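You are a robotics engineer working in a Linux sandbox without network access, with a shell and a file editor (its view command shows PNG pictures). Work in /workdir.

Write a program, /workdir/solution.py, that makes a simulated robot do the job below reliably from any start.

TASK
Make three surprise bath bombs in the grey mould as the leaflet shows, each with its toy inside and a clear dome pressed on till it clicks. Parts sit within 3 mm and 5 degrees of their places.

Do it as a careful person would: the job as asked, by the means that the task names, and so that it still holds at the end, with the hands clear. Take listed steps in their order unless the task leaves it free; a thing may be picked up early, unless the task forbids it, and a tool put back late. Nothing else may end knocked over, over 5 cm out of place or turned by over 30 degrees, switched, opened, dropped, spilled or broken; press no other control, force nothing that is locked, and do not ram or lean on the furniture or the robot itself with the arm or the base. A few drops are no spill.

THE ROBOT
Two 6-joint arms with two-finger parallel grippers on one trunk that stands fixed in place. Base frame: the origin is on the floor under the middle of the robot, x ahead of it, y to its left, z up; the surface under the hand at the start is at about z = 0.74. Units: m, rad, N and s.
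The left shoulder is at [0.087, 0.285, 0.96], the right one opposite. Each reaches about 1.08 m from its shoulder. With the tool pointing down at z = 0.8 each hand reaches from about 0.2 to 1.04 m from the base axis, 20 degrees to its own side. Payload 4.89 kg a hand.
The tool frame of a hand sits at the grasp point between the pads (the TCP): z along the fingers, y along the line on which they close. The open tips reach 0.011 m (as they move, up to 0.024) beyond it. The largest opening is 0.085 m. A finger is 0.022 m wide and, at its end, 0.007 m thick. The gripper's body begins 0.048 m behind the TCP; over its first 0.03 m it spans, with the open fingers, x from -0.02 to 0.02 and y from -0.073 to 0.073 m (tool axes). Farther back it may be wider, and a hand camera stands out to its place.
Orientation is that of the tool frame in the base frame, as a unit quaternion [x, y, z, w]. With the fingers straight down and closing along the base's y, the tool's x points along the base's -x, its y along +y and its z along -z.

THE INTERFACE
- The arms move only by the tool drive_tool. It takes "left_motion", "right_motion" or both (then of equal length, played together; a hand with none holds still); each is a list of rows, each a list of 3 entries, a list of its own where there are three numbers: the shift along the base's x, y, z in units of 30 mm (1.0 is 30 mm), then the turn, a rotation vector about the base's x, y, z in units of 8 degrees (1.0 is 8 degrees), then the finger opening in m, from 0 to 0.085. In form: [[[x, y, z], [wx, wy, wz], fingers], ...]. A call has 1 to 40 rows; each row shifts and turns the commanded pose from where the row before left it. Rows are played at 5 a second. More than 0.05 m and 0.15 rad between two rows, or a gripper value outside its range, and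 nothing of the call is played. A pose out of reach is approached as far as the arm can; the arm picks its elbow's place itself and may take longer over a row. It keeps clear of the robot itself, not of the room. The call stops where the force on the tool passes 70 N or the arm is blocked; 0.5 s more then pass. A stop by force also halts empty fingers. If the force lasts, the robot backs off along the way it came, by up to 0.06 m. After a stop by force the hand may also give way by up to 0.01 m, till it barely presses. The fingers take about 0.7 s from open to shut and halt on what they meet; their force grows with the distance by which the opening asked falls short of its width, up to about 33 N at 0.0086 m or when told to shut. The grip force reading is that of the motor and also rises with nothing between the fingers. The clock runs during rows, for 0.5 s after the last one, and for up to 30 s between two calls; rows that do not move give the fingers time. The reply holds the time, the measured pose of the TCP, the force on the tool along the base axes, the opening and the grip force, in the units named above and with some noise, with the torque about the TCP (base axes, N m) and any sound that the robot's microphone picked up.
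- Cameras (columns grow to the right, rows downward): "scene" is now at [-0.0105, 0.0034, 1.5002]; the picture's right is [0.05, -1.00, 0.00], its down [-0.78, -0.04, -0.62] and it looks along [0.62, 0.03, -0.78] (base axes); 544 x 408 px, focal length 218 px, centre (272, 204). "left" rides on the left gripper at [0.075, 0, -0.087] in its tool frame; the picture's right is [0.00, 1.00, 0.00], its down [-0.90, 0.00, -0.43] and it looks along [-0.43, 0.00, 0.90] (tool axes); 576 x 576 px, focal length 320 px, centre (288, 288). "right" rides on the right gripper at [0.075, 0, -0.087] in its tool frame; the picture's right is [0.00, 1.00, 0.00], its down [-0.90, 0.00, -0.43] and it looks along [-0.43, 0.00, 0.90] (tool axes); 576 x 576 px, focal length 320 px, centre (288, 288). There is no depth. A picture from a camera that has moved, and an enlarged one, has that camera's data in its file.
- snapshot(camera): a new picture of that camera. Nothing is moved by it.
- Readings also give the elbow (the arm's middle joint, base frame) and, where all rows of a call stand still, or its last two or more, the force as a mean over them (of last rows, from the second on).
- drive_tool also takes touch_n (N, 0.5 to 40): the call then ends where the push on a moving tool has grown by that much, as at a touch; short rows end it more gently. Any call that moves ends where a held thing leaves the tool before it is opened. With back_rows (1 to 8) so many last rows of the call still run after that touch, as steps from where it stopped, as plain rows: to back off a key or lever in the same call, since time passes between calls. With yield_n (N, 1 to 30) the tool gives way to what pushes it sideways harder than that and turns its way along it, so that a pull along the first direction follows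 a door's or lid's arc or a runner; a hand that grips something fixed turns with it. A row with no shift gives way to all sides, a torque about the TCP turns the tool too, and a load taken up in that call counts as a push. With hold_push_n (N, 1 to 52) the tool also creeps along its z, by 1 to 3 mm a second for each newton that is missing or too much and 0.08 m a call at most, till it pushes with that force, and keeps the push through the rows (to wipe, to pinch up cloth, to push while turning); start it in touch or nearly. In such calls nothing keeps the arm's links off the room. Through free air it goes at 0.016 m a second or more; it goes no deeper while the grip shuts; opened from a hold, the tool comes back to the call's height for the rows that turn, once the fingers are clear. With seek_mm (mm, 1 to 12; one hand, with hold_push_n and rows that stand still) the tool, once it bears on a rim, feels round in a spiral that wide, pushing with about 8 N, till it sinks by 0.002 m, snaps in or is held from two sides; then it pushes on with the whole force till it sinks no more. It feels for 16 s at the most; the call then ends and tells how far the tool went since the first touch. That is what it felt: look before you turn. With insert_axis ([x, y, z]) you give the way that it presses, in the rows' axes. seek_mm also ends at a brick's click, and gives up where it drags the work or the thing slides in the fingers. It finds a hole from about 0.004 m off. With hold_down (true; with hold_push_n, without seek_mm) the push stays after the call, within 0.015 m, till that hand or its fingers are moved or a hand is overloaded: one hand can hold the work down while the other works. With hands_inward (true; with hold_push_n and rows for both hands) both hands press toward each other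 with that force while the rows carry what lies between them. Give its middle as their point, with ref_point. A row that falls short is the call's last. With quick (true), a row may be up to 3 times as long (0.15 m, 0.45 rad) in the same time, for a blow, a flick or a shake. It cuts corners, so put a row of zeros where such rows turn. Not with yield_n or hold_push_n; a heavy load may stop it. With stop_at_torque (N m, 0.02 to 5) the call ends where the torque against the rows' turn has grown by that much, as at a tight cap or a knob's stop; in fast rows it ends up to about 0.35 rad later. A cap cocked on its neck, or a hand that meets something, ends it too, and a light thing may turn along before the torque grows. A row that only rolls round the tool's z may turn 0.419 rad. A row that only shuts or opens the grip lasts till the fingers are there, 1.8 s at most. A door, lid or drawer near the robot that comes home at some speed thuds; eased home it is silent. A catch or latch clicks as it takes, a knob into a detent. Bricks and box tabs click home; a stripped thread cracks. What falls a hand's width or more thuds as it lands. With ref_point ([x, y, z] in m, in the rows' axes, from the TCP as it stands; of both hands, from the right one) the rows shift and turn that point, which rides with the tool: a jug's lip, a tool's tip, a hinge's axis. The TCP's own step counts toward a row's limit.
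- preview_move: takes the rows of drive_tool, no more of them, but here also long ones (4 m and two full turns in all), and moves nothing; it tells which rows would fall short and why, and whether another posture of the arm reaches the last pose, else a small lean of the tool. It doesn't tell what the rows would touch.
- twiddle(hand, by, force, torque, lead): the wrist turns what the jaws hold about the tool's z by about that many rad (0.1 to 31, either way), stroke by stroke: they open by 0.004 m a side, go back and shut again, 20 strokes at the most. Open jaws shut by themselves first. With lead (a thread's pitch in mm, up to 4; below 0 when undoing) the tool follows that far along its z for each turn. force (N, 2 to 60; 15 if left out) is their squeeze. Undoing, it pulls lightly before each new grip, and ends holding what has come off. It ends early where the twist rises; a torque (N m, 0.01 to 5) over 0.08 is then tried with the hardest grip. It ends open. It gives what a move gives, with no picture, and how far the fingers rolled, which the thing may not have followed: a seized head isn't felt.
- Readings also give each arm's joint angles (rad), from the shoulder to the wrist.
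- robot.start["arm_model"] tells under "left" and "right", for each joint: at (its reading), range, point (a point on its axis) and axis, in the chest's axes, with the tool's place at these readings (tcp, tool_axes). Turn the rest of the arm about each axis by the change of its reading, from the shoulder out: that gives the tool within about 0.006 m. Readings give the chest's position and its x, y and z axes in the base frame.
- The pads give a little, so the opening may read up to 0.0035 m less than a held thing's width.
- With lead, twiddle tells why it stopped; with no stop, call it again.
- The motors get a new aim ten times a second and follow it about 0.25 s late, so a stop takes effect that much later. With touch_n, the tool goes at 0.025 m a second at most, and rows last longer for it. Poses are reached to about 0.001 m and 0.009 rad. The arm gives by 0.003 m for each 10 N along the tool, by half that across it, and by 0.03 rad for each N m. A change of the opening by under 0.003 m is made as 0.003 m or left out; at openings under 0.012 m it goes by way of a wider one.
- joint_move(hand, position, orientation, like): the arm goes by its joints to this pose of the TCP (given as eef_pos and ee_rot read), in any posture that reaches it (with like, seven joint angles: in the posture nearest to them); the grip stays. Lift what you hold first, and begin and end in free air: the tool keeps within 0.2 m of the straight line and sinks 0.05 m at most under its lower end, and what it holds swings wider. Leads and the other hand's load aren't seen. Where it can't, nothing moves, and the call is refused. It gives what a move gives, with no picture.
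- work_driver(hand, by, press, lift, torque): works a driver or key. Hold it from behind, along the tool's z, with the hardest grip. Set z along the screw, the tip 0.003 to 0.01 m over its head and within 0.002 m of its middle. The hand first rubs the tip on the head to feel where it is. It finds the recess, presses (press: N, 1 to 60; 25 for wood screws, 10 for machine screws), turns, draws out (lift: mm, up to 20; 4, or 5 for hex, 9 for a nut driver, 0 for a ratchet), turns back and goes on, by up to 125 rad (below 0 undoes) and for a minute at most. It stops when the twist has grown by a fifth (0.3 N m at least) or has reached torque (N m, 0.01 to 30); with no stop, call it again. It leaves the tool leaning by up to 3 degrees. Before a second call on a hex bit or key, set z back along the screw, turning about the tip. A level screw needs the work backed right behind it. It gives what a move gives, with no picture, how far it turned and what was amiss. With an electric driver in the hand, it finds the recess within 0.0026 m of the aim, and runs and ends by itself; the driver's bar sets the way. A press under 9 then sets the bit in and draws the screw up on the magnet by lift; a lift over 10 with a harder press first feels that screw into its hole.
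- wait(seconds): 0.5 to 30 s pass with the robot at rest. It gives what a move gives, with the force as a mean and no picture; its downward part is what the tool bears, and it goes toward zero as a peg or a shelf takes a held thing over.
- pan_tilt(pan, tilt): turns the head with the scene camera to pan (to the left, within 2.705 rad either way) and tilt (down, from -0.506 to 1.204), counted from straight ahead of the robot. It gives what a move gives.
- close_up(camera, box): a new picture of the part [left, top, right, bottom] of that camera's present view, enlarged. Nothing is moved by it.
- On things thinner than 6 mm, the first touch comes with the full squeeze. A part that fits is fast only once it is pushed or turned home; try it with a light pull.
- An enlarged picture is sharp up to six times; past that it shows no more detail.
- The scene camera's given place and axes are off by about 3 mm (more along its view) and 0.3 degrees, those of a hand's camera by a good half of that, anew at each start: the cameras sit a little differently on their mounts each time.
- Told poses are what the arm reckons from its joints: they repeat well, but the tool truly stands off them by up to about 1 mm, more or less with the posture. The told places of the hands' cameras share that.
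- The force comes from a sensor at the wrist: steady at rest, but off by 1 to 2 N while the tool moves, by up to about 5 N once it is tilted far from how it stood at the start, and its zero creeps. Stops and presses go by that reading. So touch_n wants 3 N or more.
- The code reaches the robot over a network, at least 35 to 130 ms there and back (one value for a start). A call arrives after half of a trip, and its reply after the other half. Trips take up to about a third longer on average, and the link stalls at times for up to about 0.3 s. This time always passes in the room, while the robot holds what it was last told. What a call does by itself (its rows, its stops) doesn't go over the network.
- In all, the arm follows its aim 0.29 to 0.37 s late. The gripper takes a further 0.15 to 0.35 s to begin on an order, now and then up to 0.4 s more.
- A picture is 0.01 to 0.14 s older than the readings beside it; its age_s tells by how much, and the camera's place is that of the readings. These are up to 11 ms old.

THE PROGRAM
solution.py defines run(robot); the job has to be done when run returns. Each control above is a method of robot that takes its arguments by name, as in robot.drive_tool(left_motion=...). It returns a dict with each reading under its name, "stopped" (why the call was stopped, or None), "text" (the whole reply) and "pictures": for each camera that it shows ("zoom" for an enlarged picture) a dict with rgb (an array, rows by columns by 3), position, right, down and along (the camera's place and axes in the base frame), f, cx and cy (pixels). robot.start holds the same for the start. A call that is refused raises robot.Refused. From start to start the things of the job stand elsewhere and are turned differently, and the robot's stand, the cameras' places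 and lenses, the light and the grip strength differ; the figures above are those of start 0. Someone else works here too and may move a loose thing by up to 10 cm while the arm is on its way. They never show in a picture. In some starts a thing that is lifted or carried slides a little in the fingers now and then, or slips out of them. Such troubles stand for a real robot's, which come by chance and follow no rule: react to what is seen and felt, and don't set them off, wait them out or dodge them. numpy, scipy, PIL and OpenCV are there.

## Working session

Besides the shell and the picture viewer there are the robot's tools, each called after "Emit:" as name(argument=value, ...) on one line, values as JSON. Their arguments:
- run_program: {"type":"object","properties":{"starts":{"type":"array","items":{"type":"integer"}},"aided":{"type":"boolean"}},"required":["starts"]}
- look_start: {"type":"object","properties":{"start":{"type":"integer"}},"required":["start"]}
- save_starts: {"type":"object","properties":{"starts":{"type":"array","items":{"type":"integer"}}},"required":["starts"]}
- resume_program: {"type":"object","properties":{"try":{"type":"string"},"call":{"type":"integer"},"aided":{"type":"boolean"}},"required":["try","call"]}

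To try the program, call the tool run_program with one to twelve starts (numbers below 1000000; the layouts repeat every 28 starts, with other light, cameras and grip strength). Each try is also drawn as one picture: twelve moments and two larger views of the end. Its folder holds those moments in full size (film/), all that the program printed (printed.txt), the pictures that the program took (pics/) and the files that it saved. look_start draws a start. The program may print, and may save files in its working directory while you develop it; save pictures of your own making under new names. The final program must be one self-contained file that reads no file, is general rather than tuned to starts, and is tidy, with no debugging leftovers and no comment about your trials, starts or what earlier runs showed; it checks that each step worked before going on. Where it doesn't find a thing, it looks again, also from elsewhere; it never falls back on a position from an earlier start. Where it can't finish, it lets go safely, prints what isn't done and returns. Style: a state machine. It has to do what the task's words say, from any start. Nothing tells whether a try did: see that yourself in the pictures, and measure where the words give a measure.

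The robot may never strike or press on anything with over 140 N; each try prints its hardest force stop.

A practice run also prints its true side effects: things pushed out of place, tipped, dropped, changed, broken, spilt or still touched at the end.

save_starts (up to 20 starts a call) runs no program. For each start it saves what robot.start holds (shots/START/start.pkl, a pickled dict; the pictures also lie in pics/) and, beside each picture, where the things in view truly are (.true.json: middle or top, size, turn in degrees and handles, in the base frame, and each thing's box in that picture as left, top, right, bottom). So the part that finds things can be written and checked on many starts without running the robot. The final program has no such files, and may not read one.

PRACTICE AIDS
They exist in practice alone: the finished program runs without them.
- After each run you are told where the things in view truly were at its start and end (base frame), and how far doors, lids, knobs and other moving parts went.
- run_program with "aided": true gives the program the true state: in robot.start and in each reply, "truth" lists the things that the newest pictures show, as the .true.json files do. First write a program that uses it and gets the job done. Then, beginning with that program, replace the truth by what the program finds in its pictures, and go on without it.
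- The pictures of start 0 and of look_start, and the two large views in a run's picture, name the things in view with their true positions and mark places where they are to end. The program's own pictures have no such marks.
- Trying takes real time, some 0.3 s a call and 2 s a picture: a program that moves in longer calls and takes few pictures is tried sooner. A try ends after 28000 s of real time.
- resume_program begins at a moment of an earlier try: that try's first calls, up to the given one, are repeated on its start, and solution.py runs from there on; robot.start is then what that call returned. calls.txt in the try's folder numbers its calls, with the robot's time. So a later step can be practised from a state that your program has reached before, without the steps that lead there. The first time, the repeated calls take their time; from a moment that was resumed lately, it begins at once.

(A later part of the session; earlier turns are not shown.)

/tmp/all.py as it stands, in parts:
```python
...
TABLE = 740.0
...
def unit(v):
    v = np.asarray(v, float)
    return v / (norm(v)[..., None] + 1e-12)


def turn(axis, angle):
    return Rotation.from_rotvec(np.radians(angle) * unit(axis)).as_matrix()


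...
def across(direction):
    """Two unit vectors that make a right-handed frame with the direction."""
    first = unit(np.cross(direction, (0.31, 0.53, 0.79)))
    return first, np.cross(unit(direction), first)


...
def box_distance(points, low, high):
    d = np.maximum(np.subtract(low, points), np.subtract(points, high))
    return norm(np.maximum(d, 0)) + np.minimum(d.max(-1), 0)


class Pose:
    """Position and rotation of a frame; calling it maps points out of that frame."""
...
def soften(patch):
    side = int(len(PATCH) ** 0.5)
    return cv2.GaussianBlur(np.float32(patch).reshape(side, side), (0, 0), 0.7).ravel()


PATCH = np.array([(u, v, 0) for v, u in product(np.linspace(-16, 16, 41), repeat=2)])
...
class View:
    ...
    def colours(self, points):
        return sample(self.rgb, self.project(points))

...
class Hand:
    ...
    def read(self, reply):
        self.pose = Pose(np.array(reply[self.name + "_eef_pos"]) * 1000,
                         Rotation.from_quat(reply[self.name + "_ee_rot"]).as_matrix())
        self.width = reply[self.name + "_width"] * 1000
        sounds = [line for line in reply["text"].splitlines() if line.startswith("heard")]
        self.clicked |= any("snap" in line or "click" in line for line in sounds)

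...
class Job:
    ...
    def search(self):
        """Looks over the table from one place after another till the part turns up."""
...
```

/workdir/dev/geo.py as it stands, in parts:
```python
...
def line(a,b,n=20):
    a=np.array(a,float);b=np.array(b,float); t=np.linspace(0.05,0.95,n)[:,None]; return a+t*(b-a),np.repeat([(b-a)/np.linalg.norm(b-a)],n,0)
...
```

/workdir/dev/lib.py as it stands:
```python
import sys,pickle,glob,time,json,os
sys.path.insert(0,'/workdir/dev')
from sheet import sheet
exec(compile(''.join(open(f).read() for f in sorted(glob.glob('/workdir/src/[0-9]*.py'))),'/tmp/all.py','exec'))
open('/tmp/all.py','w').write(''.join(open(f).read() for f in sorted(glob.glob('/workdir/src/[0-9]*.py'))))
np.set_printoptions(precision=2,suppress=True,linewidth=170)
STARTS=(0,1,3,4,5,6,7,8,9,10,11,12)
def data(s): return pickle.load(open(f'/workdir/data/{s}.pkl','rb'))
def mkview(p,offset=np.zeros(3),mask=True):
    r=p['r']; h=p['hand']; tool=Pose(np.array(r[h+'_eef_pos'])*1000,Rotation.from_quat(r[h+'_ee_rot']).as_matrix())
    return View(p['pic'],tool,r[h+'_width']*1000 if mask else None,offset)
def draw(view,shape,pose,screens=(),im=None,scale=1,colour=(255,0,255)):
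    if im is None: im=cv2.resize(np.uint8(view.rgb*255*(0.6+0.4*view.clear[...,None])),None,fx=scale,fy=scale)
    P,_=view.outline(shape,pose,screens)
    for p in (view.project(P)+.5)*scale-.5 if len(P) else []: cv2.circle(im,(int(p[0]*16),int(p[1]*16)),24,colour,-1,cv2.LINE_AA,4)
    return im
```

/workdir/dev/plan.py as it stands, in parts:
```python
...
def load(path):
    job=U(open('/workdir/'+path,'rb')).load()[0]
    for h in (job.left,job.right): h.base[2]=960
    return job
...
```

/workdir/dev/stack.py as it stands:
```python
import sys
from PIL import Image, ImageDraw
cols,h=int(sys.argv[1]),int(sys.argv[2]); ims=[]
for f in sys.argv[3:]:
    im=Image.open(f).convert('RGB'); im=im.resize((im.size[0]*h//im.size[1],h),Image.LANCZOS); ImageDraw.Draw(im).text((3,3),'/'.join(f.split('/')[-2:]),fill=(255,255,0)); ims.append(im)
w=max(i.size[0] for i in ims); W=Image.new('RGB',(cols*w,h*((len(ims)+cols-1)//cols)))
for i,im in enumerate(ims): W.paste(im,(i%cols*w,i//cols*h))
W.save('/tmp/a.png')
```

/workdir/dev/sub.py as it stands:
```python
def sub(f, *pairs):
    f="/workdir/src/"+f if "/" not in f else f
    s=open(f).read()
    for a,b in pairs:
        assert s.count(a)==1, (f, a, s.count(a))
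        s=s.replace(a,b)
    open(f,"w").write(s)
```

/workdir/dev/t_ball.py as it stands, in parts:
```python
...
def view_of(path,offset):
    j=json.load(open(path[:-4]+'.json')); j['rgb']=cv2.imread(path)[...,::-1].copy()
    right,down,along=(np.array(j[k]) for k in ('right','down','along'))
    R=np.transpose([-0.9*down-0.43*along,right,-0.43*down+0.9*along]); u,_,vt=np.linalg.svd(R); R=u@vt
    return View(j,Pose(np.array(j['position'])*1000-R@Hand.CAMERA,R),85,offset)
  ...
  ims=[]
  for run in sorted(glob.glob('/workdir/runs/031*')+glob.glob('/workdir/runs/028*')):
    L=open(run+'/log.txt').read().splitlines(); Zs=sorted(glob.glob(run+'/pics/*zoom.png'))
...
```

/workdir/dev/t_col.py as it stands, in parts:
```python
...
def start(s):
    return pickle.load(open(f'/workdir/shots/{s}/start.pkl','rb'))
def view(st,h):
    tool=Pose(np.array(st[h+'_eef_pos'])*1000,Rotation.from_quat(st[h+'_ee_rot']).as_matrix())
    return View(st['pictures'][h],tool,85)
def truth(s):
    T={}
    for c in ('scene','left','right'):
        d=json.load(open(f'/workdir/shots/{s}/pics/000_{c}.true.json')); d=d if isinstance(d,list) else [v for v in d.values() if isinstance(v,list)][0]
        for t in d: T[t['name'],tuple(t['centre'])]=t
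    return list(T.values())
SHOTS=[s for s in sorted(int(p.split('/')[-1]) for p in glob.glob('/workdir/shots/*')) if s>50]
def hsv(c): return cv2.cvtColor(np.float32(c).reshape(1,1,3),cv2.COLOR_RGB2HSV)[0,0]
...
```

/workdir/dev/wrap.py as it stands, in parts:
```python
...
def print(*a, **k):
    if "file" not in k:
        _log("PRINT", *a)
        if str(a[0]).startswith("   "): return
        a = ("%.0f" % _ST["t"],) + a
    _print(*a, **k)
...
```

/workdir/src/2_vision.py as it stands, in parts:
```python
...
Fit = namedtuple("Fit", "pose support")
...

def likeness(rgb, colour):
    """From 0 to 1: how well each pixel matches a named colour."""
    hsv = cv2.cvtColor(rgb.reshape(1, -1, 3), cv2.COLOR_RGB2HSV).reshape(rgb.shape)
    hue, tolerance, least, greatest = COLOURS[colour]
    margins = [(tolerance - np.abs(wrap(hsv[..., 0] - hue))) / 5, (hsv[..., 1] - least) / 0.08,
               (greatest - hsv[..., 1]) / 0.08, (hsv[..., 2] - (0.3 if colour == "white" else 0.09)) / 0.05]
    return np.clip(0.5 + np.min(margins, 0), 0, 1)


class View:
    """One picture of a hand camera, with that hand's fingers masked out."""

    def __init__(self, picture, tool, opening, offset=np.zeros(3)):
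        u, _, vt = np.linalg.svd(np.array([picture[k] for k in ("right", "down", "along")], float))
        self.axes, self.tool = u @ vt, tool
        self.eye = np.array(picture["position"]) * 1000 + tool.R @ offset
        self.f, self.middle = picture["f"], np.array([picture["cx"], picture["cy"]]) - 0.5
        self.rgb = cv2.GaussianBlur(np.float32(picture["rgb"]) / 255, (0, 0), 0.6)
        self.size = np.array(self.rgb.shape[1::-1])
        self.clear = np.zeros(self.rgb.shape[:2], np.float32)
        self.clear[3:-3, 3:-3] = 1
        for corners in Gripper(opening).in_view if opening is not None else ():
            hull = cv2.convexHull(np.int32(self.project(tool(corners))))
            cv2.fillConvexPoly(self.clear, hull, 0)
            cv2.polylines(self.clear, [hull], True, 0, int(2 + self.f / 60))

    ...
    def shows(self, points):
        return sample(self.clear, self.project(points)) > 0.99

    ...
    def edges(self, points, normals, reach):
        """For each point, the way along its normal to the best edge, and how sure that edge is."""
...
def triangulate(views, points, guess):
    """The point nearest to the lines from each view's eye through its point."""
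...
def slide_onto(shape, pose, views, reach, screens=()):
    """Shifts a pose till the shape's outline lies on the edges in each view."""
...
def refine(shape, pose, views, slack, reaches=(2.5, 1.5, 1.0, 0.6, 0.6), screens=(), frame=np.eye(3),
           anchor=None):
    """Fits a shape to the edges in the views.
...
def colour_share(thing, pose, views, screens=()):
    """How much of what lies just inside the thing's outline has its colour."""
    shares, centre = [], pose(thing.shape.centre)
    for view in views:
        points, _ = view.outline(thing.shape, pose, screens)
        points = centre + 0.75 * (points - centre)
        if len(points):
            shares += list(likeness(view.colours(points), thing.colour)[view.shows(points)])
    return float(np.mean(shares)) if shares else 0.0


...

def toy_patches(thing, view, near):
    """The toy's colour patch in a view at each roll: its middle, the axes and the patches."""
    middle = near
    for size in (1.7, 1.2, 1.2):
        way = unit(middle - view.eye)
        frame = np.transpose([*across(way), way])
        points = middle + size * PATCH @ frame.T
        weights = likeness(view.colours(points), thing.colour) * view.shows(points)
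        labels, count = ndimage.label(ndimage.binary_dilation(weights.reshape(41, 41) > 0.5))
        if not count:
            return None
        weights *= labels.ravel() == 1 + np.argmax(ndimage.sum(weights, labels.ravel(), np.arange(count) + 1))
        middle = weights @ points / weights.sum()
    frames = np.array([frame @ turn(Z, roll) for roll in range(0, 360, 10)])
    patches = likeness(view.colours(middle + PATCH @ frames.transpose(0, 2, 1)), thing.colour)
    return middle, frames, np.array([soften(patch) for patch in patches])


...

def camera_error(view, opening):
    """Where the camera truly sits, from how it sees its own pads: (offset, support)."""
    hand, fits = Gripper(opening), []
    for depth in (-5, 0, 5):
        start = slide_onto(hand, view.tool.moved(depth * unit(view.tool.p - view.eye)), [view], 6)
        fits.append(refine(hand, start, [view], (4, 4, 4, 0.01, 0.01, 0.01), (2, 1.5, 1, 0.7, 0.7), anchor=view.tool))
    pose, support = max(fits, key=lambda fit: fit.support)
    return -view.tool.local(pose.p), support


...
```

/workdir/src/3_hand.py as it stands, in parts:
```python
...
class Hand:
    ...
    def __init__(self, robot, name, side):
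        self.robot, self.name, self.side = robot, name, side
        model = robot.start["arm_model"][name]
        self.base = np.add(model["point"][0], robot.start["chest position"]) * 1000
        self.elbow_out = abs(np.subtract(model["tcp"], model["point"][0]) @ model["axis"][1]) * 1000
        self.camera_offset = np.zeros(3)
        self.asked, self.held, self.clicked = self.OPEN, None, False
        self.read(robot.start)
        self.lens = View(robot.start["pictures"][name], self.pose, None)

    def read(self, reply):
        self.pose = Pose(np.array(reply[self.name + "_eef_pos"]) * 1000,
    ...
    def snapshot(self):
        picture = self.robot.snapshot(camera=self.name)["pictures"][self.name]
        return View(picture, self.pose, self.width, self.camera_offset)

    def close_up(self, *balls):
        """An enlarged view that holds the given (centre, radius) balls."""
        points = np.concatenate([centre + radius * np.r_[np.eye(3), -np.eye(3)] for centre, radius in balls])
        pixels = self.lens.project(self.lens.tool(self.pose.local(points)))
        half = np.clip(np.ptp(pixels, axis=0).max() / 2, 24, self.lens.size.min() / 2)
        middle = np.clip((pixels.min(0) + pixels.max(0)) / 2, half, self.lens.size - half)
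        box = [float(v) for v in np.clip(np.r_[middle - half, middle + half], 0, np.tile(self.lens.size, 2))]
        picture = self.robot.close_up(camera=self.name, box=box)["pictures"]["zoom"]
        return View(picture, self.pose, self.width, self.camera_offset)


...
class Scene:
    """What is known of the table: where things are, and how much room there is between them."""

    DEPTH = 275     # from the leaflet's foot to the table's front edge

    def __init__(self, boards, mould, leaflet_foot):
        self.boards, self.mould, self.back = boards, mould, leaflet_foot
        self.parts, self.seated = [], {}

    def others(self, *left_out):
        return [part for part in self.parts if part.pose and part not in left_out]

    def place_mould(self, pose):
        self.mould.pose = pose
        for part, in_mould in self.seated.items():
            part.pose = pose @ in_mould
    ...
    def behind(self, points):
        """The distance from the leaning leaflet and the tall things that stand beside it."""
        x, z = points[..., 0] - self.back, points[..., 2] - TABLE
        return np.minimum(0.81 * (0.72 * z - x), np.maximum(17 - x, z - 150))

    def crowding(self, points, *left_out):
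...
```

View /workdir/shots/56/pics/000_scene.png

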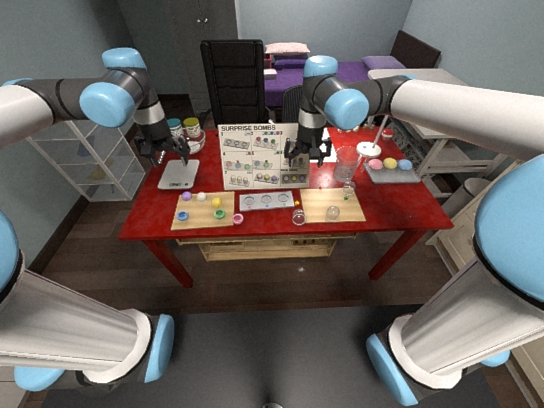

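```bash
cd /workdir && grep -A8 "LOCATE fish" runs/033_start67/log.txt | head -30 | cut -c1-180; grep -B12 -m1 "slipped" runs/033_start67/log.txt | cut -c1-180; ls runs/033_start67 | head -70 | tr '\n' ' '; cd dev; python3 -c "
from t_col import *
for s in SHOTS[:14]:
    T=truth(s); print(s,[(t['name'],np.round(np.array(t['centre'])*1000).tolist(),np.round(np.array(t['size'])*1000).tolist(),t.get('yaw')) for t in T if not any(k in t['name'] for k in ('shell','tiny','dome','mould'))])
"
```

```text
 254 #124 LOCATE fish w 85.2
 263 #128    fit f036 Toy [ 781.1 -261.   739.5] t0.1 y-68.8 s0.96 err [0.1 1.  0. ] true t0 y-69.0
 263 #128 APPROACH fish w 85.2
 263 #129 PRINT fish: no room for the hand
 263 #129 RECOVER fish w 85.2
 263 #129 LOCATE fish w 85.2
 271 #133    fit f037 Toy [ 781.  -261.1  739.5] t0.1 y-68.7 s0.97 err [-0.   0.9  0. ] true t0 y-69.0
 271 #133 APPROACH fish w 85.2
 271 #134 PRINT fish: no room for the hand
 271 #134 RECOVER fish w 85.2
 271 #134 LOCATE fish w 85.2
 278 #138    fit f038 Toy [ 780.9 -261.1  739.8] t0.1 y-68.7 s0.97 err [-0.1  0.9  0.3] true t0 y-69.0
 278 #138 APPROACH fish w 85.2
 278 #139 PRINT fish: no room for the hand
 278 #139 RECOVER fish w 85.2
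 278 #139 LOCATE fish w 85.2
 285 #143    fit f039 Toy [ 781.  -261.   739.5] t0.1 y-68.7 s0.96 err [ 0.  1. -0.] true t0 y-69.0
 285 #143 APPROACH fish w 85.2
 285 #144 PRINT fish: no room for the hand
 285 #144 RECOVER fish w 85.2
 285 #144 LOCATE fish w 85.2
 292 #148    fit f040 Toy [ 780.8 -261.3  739.7] t0.1 y-68.7 s0.97 err [-0.2  0.7  0.2] true t0 y-69.0
 292 #148 APPROACH fish w 85.2
 292 #149 PRINT fish: no room for the hand
 292 #149 RECOVER fish w 85.2
 292 #149 LOCATE fish w 85.2
 300 #153    fit f041 Toy [ 780.9 -261.1  739.7] t0.2 y-68.7 s0.95 err [-0.1  0.9  0.2] true t0 y-69.0
 300 #153 APPROACH fish w 85.2
 300 #154 PRINT fish: no room for the hand
 300 #154 RECOVER fish w 85.2
calls.txt f001_survey.jpg f002_survey.jpg f003_calibrate.jpg f004_calibrate.jpg f005_calibrate.jpg f006_calibrate.jpg f007_locate.jpg f008_approach.jpg f009_aim.jpg f010_aim.jpg f011_aim.jpg f012_check.jpg f013_check.jpg f014_locate.jpg f015_approach.jpg f016_aim.jpg f017_aim.jpg f018_aim.jpg f019_check.jpg f020_check.jpg f021_locate.jpg f022_approach.jpg f023_aim.jpg f024_aim.jpg f025_aim.jpg f026_check.jpg f027_check.jpg f028_locate.jpg f029_approach.jpg f030_aim.jpg f031_aim.jpg f032_aim.jpg f033_aim.jpg f034_check.jpg f035_check.jpg f036_locate.jpg f037_locate.jpg f038_locate.jpg f039_locate.jpg f040_locate.jpg f041_locate.jpg f042_locate.jpg f043_locate.jpg f044_approach.jpg f045_aim.jpg f046_aim.jpg f047_aim.jpg f048_aim.jpg f049_check.jpg f050_check.jpg f051_check.jpg f052_check.jpg f053_locate.jpg f054_approach.jpg f055_aim.jpg f056_aim.jpg f057_aim.jpg f058_aim.jpg f059_aim.jpg f060_check.jpg f061_check.jpg f062_locate.jpg f063_approach.jpg f064_aim.jpg f065_aim.jpg f066_aim.jpg f067_aim.jpg f068_aim.jpg f069_check.jpg 56 [('leaflet', [832.0, -10.0, 873.0], [420.0, 193.0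, 265.0], -90.0)]Traceback (most recent call last):
  File "<string>", line 4, in <module>
    T=truth(s); print(s,[(t['name'],np.round(np.array(t['centre'])*1000).tolist(),np.round(np.array(t['size'])*1000).tolist(),t.get('yaw')) for t in T if not any(k in t['name'] for k in ('shell','tiny','dome','mould'))])
                                                                                                    ~^^^^^^^^
KeyError: 'size'
```

```bash
cd /workdir/dev; python3 -c "
from t_col import *
for s in SHOTS[:18]:
    T=truth(s); 
    L=[t for t in T if t['name']=='leaflet'][0]; x0=L['centre'][0]*1000; y0=L['centre'][1]*1000
    print(s,s%28,'leaf',x0,y0,L.get('yaw'),[(t['name'][:10],np.round(np.array(t.get('centre'))*1000-(x0,y0,0)).astype(int).tolist()) for t in T if not any(k in t['name'] for k in ('lower','upper','leaflet','mould dome'))])
print([t for t in T if 'size' not in t or t['name']=='leaflet'])
" | cut -c1-420 | head -30
```

```text
56 0 leaf 832.0 -10.0 -90.0 [('three cup ', [-181, 4, 749]), ('tiny toy d', [-206, -136, 752]), ('tiny toy f', [-115, -262, 758]), ('tiny toy f', [-185, -372, 758]), ('shell boar', [-219, 287, 744]), ('toy and do', [-212, -295, 744])]Traceback (most recent call last):
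  File "<string>", line 5, in <module>
    L=[t for t in T if t['name']=='leaflet'][0]; x0=L['centre'][0]*1000; y0=L['centre'][1]*1000
      ~~~~~~~~~~~~~~~~~~~~~~~~~~~~~~~~~~~~~~^^^
IndexError: list index out of range
```

```bash
cd /workdir; ls runs/033_start67/pics | head -20; python3 dev/stack.py 3 520 runs/033_start67/f001_survey.jpg runs/033_start67/f003_calibrate.jpg runs/033_start67/f036_locate.jpg >/dev/null; python3 - <<'E'
import cv2,glob,numpy as np
P=sorted(glob.glob('/workdir/runs/033_start67/pics/*right.png'))
cv2.imwrite('/tmp/a.png',np.hstack([cv2.imread(P[i])[::-1,::-1] for i in (1,2,4)]))
E
```

```text
000_left.json
000_left.png
000_right.json
000_right.png
000_scene.json
000_scene.png
002_left.json
002_left.png
004_right.json
004_right.png
008_right.json
008_right.png
012_right.json
012_right.png
016_right.json
016_right.png
022_left.json
022_left.png
025_left.json
025_left.png
```

View /tmp/a.png

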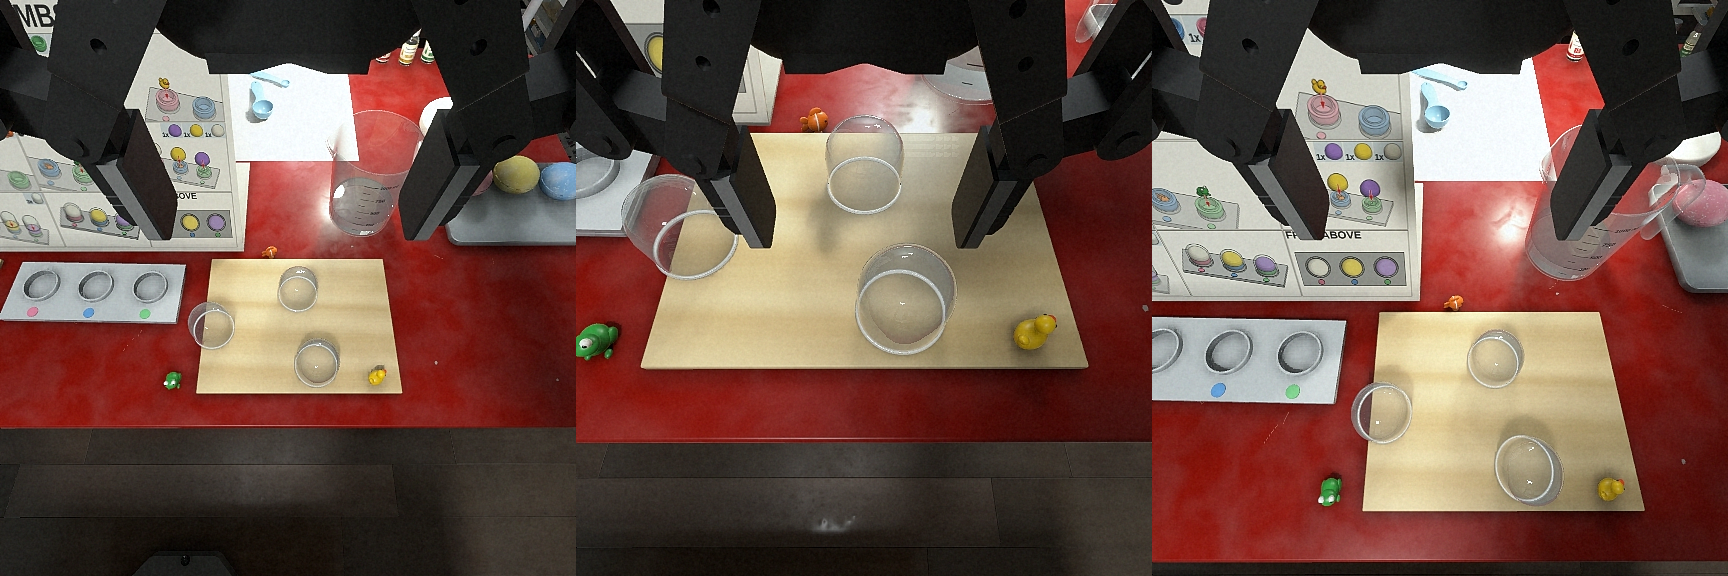

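```bash
cd /workdir/dev; cat > t_back.py <<'E'
from t_ball import *
from plan import load
ims=[]
runs=sorted(glob.glob('/workdir/runs/031*')+glob.glob('/workdir/runs/033*'))
seen=set()
for run in runs:
    s=int(run.split('start')[1])%28
    if s in seen or not os.path.exists(run+'/state_23.pkl'): continue
    seen.add(s)
    job=load(run[9:]+'/state_23.pkl'); sc=job.scene
    V=[view_of(run+'/pics/'+n,np.zeros(3)) for n in ('002_left.png','004_right.png','016_right.png')]
    x,y=np.meshgrid(sc.back+np.arange(220,-280,-2),np.mean([b.pose.p[1] for b in sc.boards])+np.arange(650,-650,-2),indexing='ij')
    P=np.stack([x,y,x*0+TABLE],-1); im=np.zeros(P.shape,np.float32)
    for v,m in zip(V[:2],(y>y.mean(),y<=y.mean())):
        im[m]=v.colours(P)[m]
    im=np.uint8(im*255)
    for k in range(25,650,50): cv2.line(im,(k,105),(k,115),(0,255,255),1)
    cv2.putText(im,str(s),(5,20),0,0.7,(0,255,0),2); ims.append(im)
    print(s,sc.back,[(b.pose.p[:2]-(sc.back,y.mean())).round() for b in sc.boards],y.mean())
while len(ims)%3: ims.append(ims[0]*0)
cv2.imwrite('/tmp/a.png',np.vstack([np.hstack(ims[i:i+3]) for i in range(0,len(ims),3)])[...,::-1])
E
python3 t_back.py
```

```text
0 739.0 [array([-126.,  289.]), array([-119., -291.])] -12.57980287641195
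1 686.0 [array([-121.,  296.]), array([-116., -298.])] 42.82492652874644
2 638.0 [array([-140.,  301.]), array([-129., -303.])] -17.044941591285433
3 737.0 [array([-122.,  304.]), array([-121., -306.])] -55.68974430358668
4 785.0 [array([-115.,  293.]), array([-122., -295.])] -7.498634590256187
5 782.0 [array([-131.,  298.]), array([-131., -300.])] 35.331289236021796
6 738.0 [array([-118.,  296.]), array([-130., -298.])] 87.88600312995776
7 787.0 [array([-118.,  294.]), array([-131., -296.])] -60.02495688563258
8 684.0 [array([-124.,  300.]), array([-114., -302.])] 46.599948998221414
9 736.0 [array([-116.,  293.]), array([-115., -295.])] -108.61656469802563
10 736.0 [array([-115.,  294.]), array([-117., -296.])] -58.19880039899684
11 786.0 [array([-117.,  294.]), array([-117., -296.])] -8.20631303919698
12 787.0 [array([-117.,  292.]), array([-119., -294.])] -109.21434065551799
13 685.0 [array([-115.,  310.]), array([-127., -312.])] -22.367734007657248
```

View /tmp/a.png

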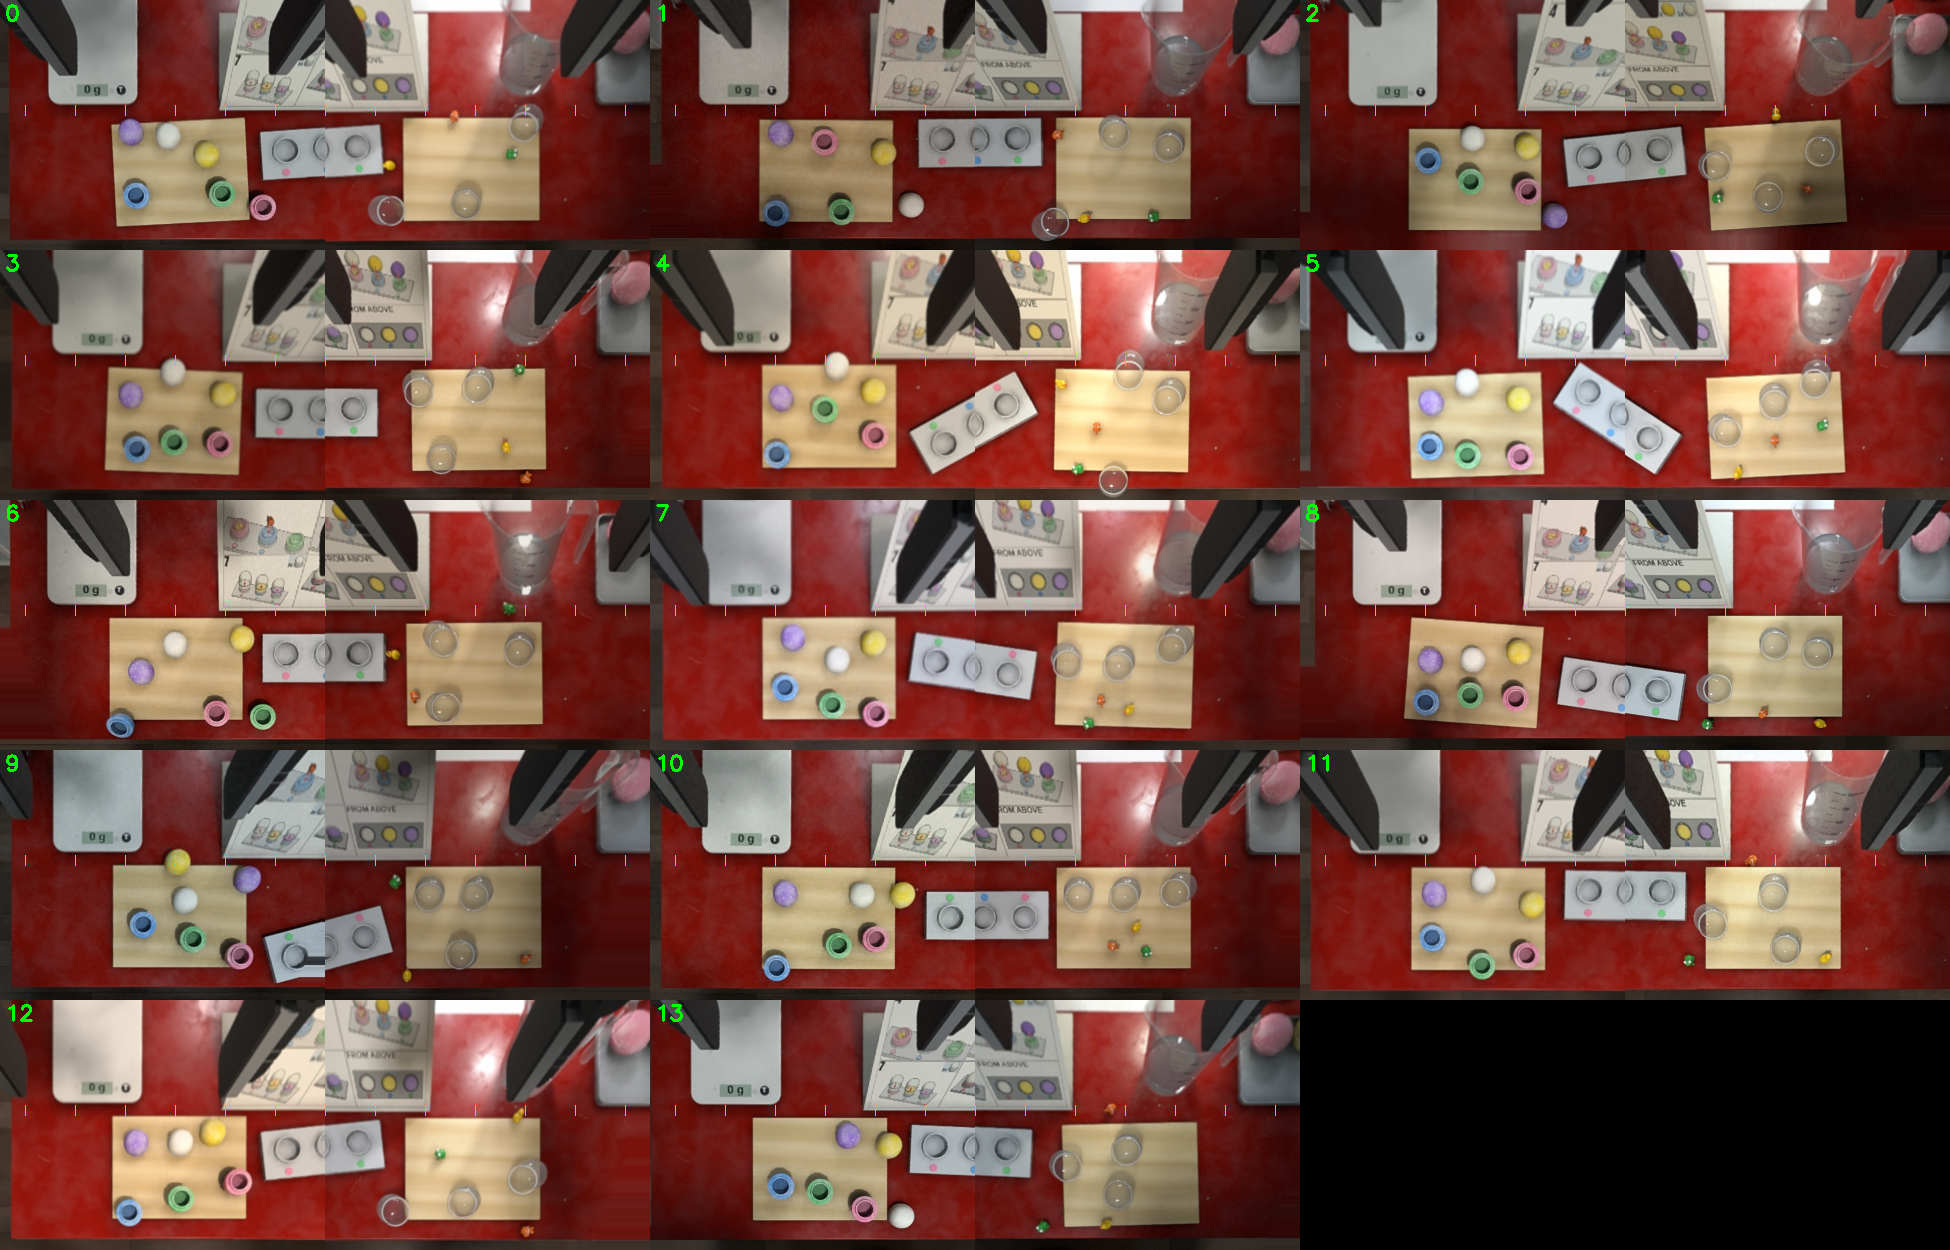

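```bash
cd /workdir; python3 - <<'E'
import glob,re
for f in sorted(glob.glob('runs/02[3-8]*/log.txt')+glob.glob('runs/03[13]*/log.txt')):
    L=open(f).read().splitlines()
    for i,l in enumerate(L):
        if 'slipped' in l:
            st=[x for x in L[:i] if re.search(r'#\d+ [A-Z]{3,}',x) and 'PRINT' not in x][-1]
            d=L[i-1]; nx=[x for x in L[i:] if 'fit' in x][:1]
            print(f[5:-8],st[5:40].strip(),'|',re.findall(r'\[[^\]]*\]',d)[:1],'|',nx and nx[0][28:120])
E
cd dev; python3 -c "
from t_col import *
print([t for t in truth(56) if 'tiny' in t['name'] or 'jug' in t['name']])"
```

```text
028_start37 #106 AIM green lower shell w 47.1 | ['[583.1 102.9 847.9]'] | [586.4 143.5 748.7] t0.3 y1.1 s0.92 err [0.3 0.4 1.4] true t0 y125.0
028_start38 #190 AIM frog w 15.9 | ['[ 570.8 -264.5  845.9]'] | 565.9 -304.2  746.3] t0.1 y159.7 s0.96 err [ 0.9 -0.2 -1.2] true t0 y160.0
028_start38 #278 GRASP purple upper shell w 85. | ['[664.6 320.  796.2]'] | [664.5 314.8 747.9] t0.7 y1.4 s1.00 err [ 0.3 -0.3  0.9] true t0 y-80.0
028_start40 #157 PUT_DOWN fish w 22.2 | ['[ 551.  -487.5  844.2]'] | 543.4 -433.5  761.2] t179.6 y-118.1 s0.94 err [-0.6 -0.5  0.7] true t180 y-14.0
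028_start40 #311 GRASP purple upper shell w 85. | ['[715.  269.4 795.8]'] | [714.7 268.4 749. ] t0.3 y0.6 s1.00 err [-0.4 -0.6  2. ] true t0 y-90.0
028_start40 #333 AIM purple upper shell w 48.0 | ['[727.8  44.1 836.9]'] | [707.3  40.8 770.2] t142.7 y12.5 s0.96 err [ 0.1 -0.4  1.7] true t143 y171.0
031_start56 #211 AIM fish w 16.0 | ['[ 670.4 -205.9  846. ]'] | 676.3 -239.4  746.5] t0.4 y-14.2 s0.97 err [ 1.3 -0.3 -1. ] true t0 y-14.0
031_start56 #274 GRASP white upper shell w 85.2 | ['[679.6 300.9 796.7]'] | [680.1 300.7 748.9] t1.0 y1.8 s1.00 err [-0.1  0.6  1.9] true t0 y-169.0
031_start67 #39 SET_IN pink lower shell w 47.7 | ['[720.   71.2 847.3]'] | 719.4  71.  749.1] t0.2 y-1.3 s0.93 err [-1.6 -0.   1.9] true t0 y92.0
033_start63 #64 SET_IN blue lower shell w 47.9 | ['[666.3 -51.6 797. ]'] | 667.1 -52.9 747.1] t0.3 y-3.2 s0.92 err [ 0.   0.1 -0.2] true t0 y-98.0
033_start69 #86 AIM green lower shell w 48.0 | ['[559.6 155.5 848.1]'] | 542.6 183.4 747.6] t0.3 y1.3 s0.93 err [-0.4  1.3  0.3] true t0 y-130.0
033_start84 #61 AIM blue lower shell w 47.9 | ['[570.3 338.8 848.5]'] | 576.  331.6 747.9] t0.2 y1.3 s0.93 err [-1.1 -0.4  0.6] true t0 y-5.0
033_start84 #226 AIM frog w 23.1 | ['[ 654.5 -332.4  845.4]'] | 648.8 -369.5  747.5] t0.4 y-96.6 s0.98 err [-0.2  0.5  0. ] true t0 y-96.0
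033_start86 #292 AIM purple upper shell w 47.9 | ['[479.   43.3 835.2]'] | [461.9  71.8 740. ] t0.3 y0.2 s1.00 err [-1.1 -0.2  0. ] true t0 y-7.0
[{'name': 'tiny toy duck', 'centre': [0.626, -0.146, 0.752], 'size': [0.023, 0.017, 0.021], 'yaw': -80.0, 'tilt': 123, 'foot_top_z': [0.736, 0.767], 'box': [273, 262, 289, 276]}, {'name': 'tiny toy fish', 'centre': [0.717, -0.272, 0.758], 'size': [0.023, 0.017, 0.021], 'yaw': -16.0, 'tilt': 0, 'foot_top_z': [0.747, 0.768], 'box': [187, 321, 200, 338]}, {'name': 'tiny toy frog', 'centre': [0.647, -0.382, 0.758], 'size': [0.023, 0.017, 0.021], 'yaw': -95.0, 'tilt': 0, 'foot_top_z': [0.747, 0.768], 'box': [90, 277, 112, 293]}]
```

```bash
cd /workdir; grep -A3 "LOCATE duck" runs/033_start84/log.txt | head -24 | cut -c1-150; ls runs/033_start84/*locate.jpg | sed -n 4,9p; python3 dev/stack.py 2 380 $(ls runs/033_start84/*locate.jpg | sed -n 5,6p) $(ls runs/033_start56/*locate.jpg | sed -n 4p)  $(ls runs/033_start88/pics/*left.png | sed -n 2p)
```

```text
 239 #116 LOCATE duck w 85.1
 248 #120    fit f030 Toy [ 629.8 -145.6  736.7] t1.4 y-116.9 s0.51 err [ 3.8  0.6 -4.8] true t123 y-80.0
 248 #120 LOCATE duck w 85.1
 248 #120 SEARCH duck w 85.1
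 264 #126    fit f031 Toy [ 629.6 -145.8  736.9] t4.1 y-119.2 s0.56 err [ 4.3  0.5 -4.7] true t123 y-80.0
 264 #126 PRINT duck: what was seen is not the part
--
 264 #126 LOCATE duck w 85.1
 264 #126 SEARCH duck w 85.1
 318 #144 PRINT duck: not found
 318 #144 RECOVER duck w 85.1
 318 #144 LOCATE duck w 85.1
 318 #144 SEARCH duck w 85.1
 334 #150    fit f032 Toy [ 629.4 -146.   738.3] t5.5 y-99.9 s0.52 err [ 2.6  0.7 -3.2] true t123 y-80.0
 334 #150 PRINT duck: what was seen is not the part
--
 334 #150 LOCATE duck w 85.1
 334 #150 SEARCH duck w 85.1
 389 #168 PRINT duck: not found
 389 #168 RECOVER duck w 85.1
runs/033_start84/f030_locate.jpg
runs/033_start84/f033_locate.jpg
runs/033_start84/f035_locate.jpg
runs/033_start84/f043_locate.jpg
runs/033_start84/f055_locate.jpg
runs/033_start84/f064_locate.jpg
```

View /tmp/a.png

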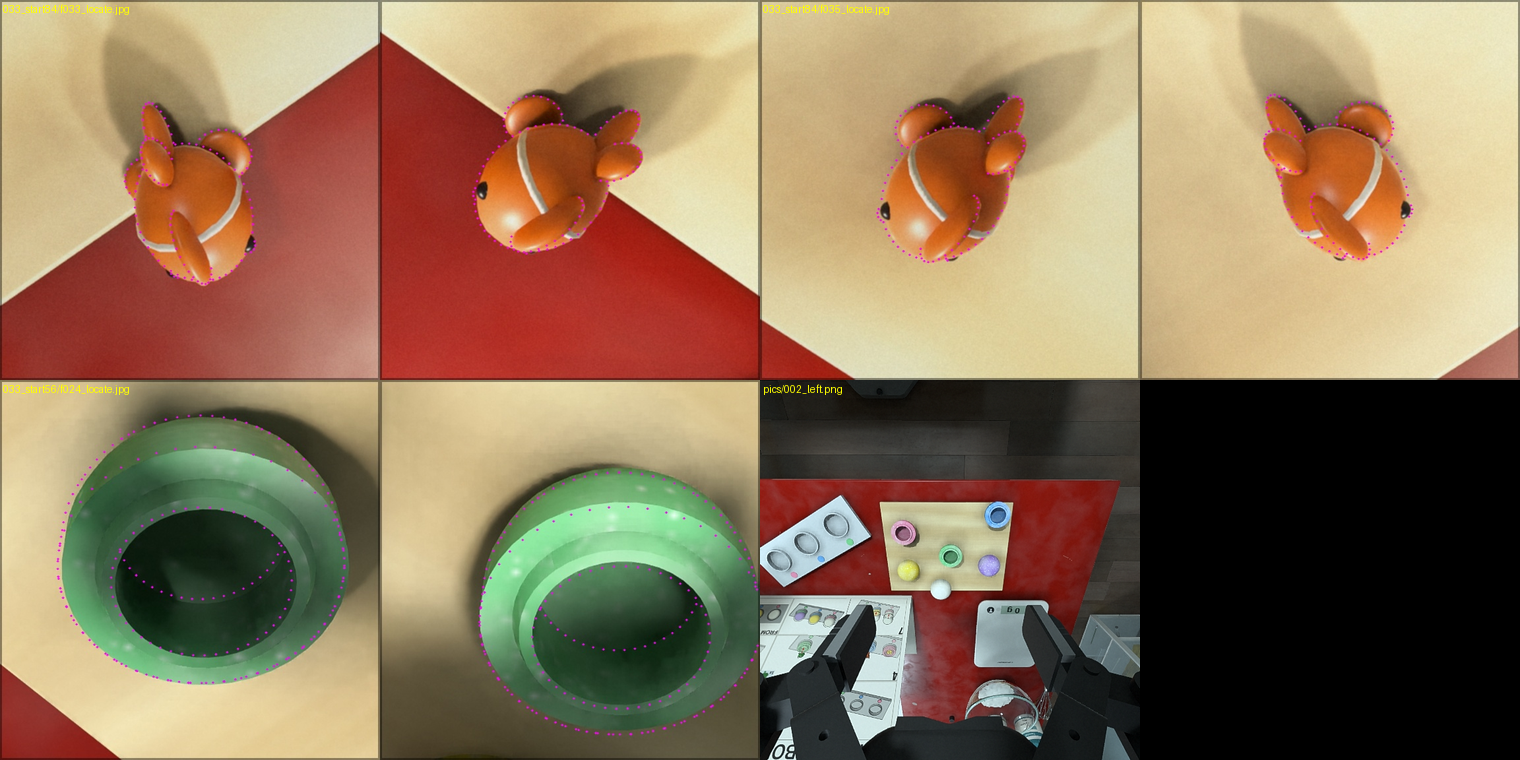

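```bash
cd /workdir; python3 dev/stack.py 1 450 runs/033_start84/f030_locate.jpg; python3 - <<'E'
import cv2,numpy as np
im=cv2.imread('/workdir/runs/033_start84/f030_locate.jpg'); hsv=cv2.cvtColor(np.float32(im)/255,cv2.COLOR_BGR2HSV)
a=np.vstack([im,cv2.applyColorMap(np.uint8(hsv[...,1]*255),cv2.COLORMAP_JET),cv2.applyColorMap(np.uint8(np.clip(hsv[...,0]/90,0,1)*255),cv2.COLORMAP_JET)])
cv2.imwrite('/tmp/a.png',cv2.resize(a,None,fx=0.6,fy=0.6))
E
```

```text
(no output)
```

View /tmp/a.png

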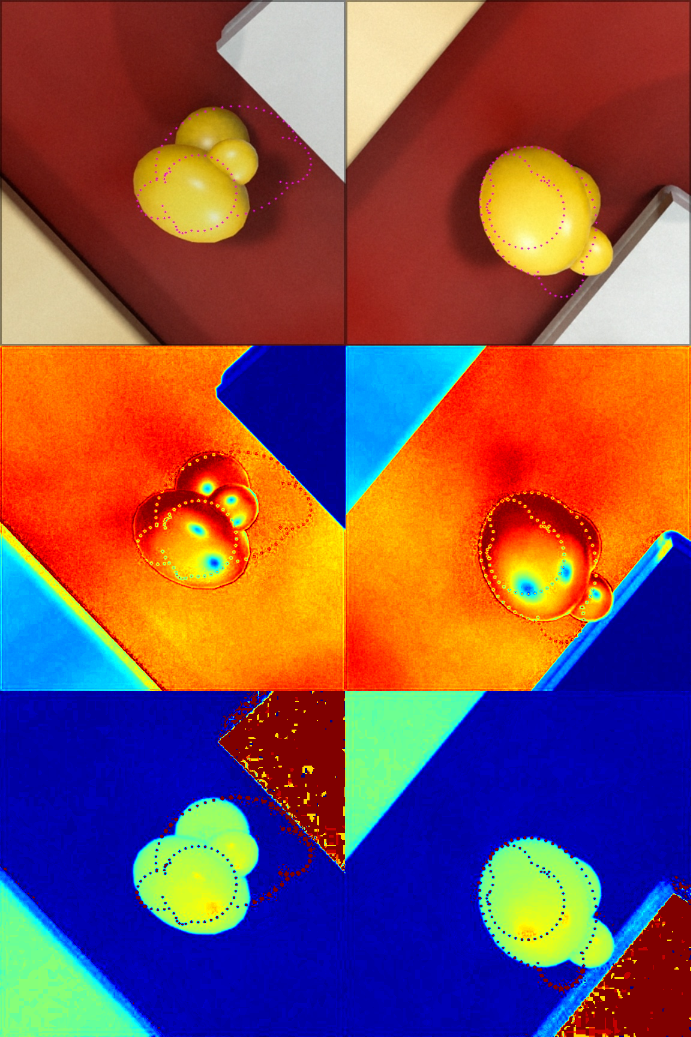

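```bash
cd /workdir; cp -r src /tmp/src_033; python3 - <<'E'
import sys; sys.path.insert(0,'dev')
from sub import sub
s=open('src/2_vision.py').read()
a=s.index('def toy_patches'); b=s.index('def camera_error')
s=s[:a]+'''def toy_patches(thing, view, near, leeway):
    """The toy's colour patch in a view at each roll: its middle, the axes and the patches."""
    middle = near
    for size in (1.7, 1.2, 1.2):
        way = unit(middle - view.eye)
        frame = np.transpose([*across(way), way])
        points = middle + size * PATCH @ frame.T
        weights = likeness(view.colours(points), thing.colour, leeway) * view.shows(points)
        labels, count = ndimage.label(ndimage.binary_dilation(weights.reshape(41, 41) > 0.5))
        if not count:
            return None
        weights *= labels.ravel() == 1 + np.argmax(ndimage.sum(weights, labels.ravel(), np.arange(count) + 1))
        middle = weights @ points / weights.sum()
    frames = np.array([frame @ turn(Z, roll) for roll in range(0, 360, 10)])
    patches = likeness(view.colours(middle + PATCH @ frames.transpose(0, 2, 1)), thing.colour, leeway)
    return middle, frames, np.array([soften(patch) for patch in patches])


def toy_guesses(thing, near, views, leeway):
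    """The likeliest poses of a toy, by comparing its colour patch in the views with its portraits."""
    for _ in range(2):
        seen = [toy_patches(thing, view, near, leeway) for view in views]
        if any(s is None for s in seen):
            return
        near = triangulate(views, [s[0] for s in seen], near)
    frames, middles, portraits = thing.shape.portraits
    turns = (seen[0][1][None] @ frames.transpose(0, 2, 1)[:, None]).reshape(-1, 3, 3)
    mismatch, chosen, tried = 0, [], []
    for _, axes, patches in seen:
        table = (portraits ** 2).sum(1)[:, None] + (patches ** 2).sum(1) - 2 * portraits @ patches.T
        way = (axes[0][:, 2] @ turns @ frames[:, :, 2].T).argmax(1)
        roll = (np.einsum("nij,nj->ni", turns, frames[way, :, 0]) @ axes[:, :, 0].T).argmax(1)
        mismatch = mismatch + table[way, roll]
        chosen.append(way)
    for i in np.argsort(mismatch)[:300]:
        if all(np.trace(turns[i].T @ R) < 2.7 for R in tried) and len(tried) < 5:
            tried.append(turns[i])
            origins = [s[0] - turns[i] @ middles[way[i]] for s, way in zip(seen, chosen)]
            yield Pose(triangulate(views, origins, np.mean(origins, 0)), turns[i])


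def measure_toy(thing, near, views, screens=()):
    """The pose of a toy that may lie any way up, from its colour patch and then its edges."""
    shape, best = thing.shape, Fit(Pose(near - thing.shape.centre), 0.0)
    upright = (slide_onto(shape, Pose(near - shape.centre, turn(Z, yaw)), views, 8, screens)
               for yaw in range(0, 360, 20))
    for guesses in (*(toy_guesses(thing, near, views, leeway) for leeway in (0, 0.13, 0.26)), upright):
        for guess in guesses:
            fit = refine(shape, guess, views, (3, 3, 3, 15, 15, 15), (2, 1.5, 1, 1, 0.6, 0.6), screens)
            if fit.support > best.support and colour_share(thing, fit.pose, views, screens) > 0.3:
                best = fit
        if best.support > 0.85:
            break
    return best


def white_balance(view):
    """The gains that take out a camera's colour cast, judged by how it shows its own black fingers."""
    fingers = view.rgb[cv2.erode(1 - view.clear, np.ones((25, 25))) > 0]
    tint = fingers[np.abs(fingers.max(1) - 0.22) < 0.18].mean(0) / (1.05, 1, 0.95)
    return np.float32((tint[1] / tint) ** 0.65)


'''+s[b:]
open('src/2_vision.py','w').write(s)
sub('2_vision.py',
('''def likeness(rgb, colour):
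    """From 0 to 1: how well each pixel matches a named colour."""''','''def likeness(rgb, colour, leeway=0):
    """From 0 to 1: how well each pixel matches a named colour, which may be paler by the leeway."""'''),
('(hsv[..., 1] - least) / 0.08','(hsv[..., 1] + leeway - least) / 0.08'),
('def __init__(self, picture, tool, opening, offset=np.zeros(3)):','def __init__(self, picture, tool, opening, offset=np.zeros(3), gains=1):'),
('np.float32(picture["rgb"]) / 255, (0, 0), 0.6)','np.float32(picture["rgb"]) * gains / 255, (0, 0), 0.6)'),
('likeness(view.colours(points), thing.colour)[view.shows(points)]','likeness(view.colours(points), thing.colour, 0.06)[view.shows(points)]'),
)
sub('3_hand.py',
('''self.pose, None)

    def read''','''self.pose, self.width)
        self.gains = white_balance(self.lens)

    def read'''),
('''["pictures"][self.name]
        return View(picture, self.pose, self.width, self.camera_offset)''','''["pictures"][self.name]
        return View(picture, self.pose, self.width, self.camera_offset, self.gains)'''),
('''["pictures"]["zoom"]
        return View(picture, self.pose, self.width, self.camera_offset)''','''["pictures"]["zoom"]
        return View(picture, self.pose, self.width, self.camera_offset, self.gains)'''),
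('''    DEPTH = 275     # from the leaflet's foot to the table's front edge
''','''    DEPTH = 275     # from the leaflet's foot to the table's front edge
    CLUTTER = [((17, -900, 0), (900, -312, 150)),       # jug and tray, from the middle of the leaflet's foot
               ((10, 360, 0), (900, 900, 40)),          # scale
               ((150, -900, 0), (900, 900, 150))]       # the row at the back
'''),
('''        """The distance from the leaning leaflet and the tall things that stand beside it."""
        x, z = points[..., 0] - self.back, points[..., 2] - TABLE
        return np.minimum(0.81 * (0.72 * z - x), np.maximum(17 - x, z - 150))
''','''        """The distance from the leaning leaflet and the things that stand beside it."""
        points = points - (self.back, np.mean([board.pose.p[1] for board in self.boards]), TABLE)
        leaflet = np.maximum(points @ (-0.81, 0, 0.58), np.abs(points[..., 1]) - 222)
        return np.min([leaflet] + [box_distance(points, *box) for box in self.CLUTTER], 0)
'''),
)
E
cd dev; cat > t_wb.py <<'E'
from t_col import *
rows=[]
for s in SHOTS:
    st=start(s); T=truth(s)
    for h in ('left','right'):
        v0=view(st,h); g=white_balance(v0); v=View(st['pictures'][h],v0.tool,85,gains=g); row={'g':g}
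        for t in T:
            c=np.array(t['centre'])*1000; R=turn(Z,t.get('yaw',0))
            if 'cup mould' in t['name']: P=np.array([(x,y,2.8) for x in(-115,-40,40,115) for y in (-35,-20,0,20,35)])@R.T+c; k='mould'
            elif t['name'] in('shell board','toy and dome board'): P=np.array([(x,y,3.5) for x in range(-80,81,20) for y in range(-80,81,20)])+c; k='wood'
            else: continue
            ok=v.shows(P)
            if ok.sum()>6 and (k not in row or (k=='wood' and (c[1]>0)==(h=='left'))): row[k]=np.median(v.colours(P)[ok],0); row[k+'0']=np.median(v0.colours(P)[ok],0)
        rows.append((s,h,row))
np.set_printoptions(precision=3)
print(np.percentile([r['g'] for s,h,r in rows],[0,5,50,95,100],axis=0))
for k in ('wood0','wood','mould0','mould'):
    print(k); print(np.percentile([hsv(r[k]) for s,h,r in rows if k in r],[0,2,10,50,90,98,100],axis=0).T)
print([(s,h,hsv(r['wood']),r['g']) for s,h,r in rows if 'wood' in r and abs(hsv(r['wood'])[0]-38)>6])
E
python3 t_wb.py
```

```text
[[0.908 1.    0.916]
 [0.945 1.    0.956]
 [1.001 1.    0.998]
 [1.054 1.    1.06 ]
 [1.136 1.    1.123]]
wood0
[[30.248 32.335 34.451 37.301 41.533 44.136 59.704]
 [ 0.214  0.236  0.282  0.347  0.404  0.439  0.455]
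 [ 0.459  0.517  0.597  0.73   0.848  0.956  0.997]]
wood
[[32.881 33.98  35.339 37.495 39.987 42.187 61.453]
 [ 0.221  0.293  0.321  0.346  0.37   0.387  0.396]
 [ 0.443  0.517  0.604  0.729  0.861  0.979  1.   ]]
mould0
[[ 14.528  15.582  26.338 171.323 220.138 350.222 358.273]
 [  0.001   0.005   0.014   0.039   0.1     0.14    0.193]
 [  0.559   0.564   0.604   0.708   0.863   0.984   0.998]]
mould
[[  3.156  13.153  20.782 149.275 208.857 325.955 358.774]
 [  0.001   0.002   0.006   0.016   0.03    0.047   0.059]
 [  0.553   0.564   0.595   0.697   0.852   0.989   1.01 ]]
[(119, 'right', array([61.453,  0.221,  0.996], dtype=float32), array([0.994, 1.   , 1.012], dtype=float32))]
```

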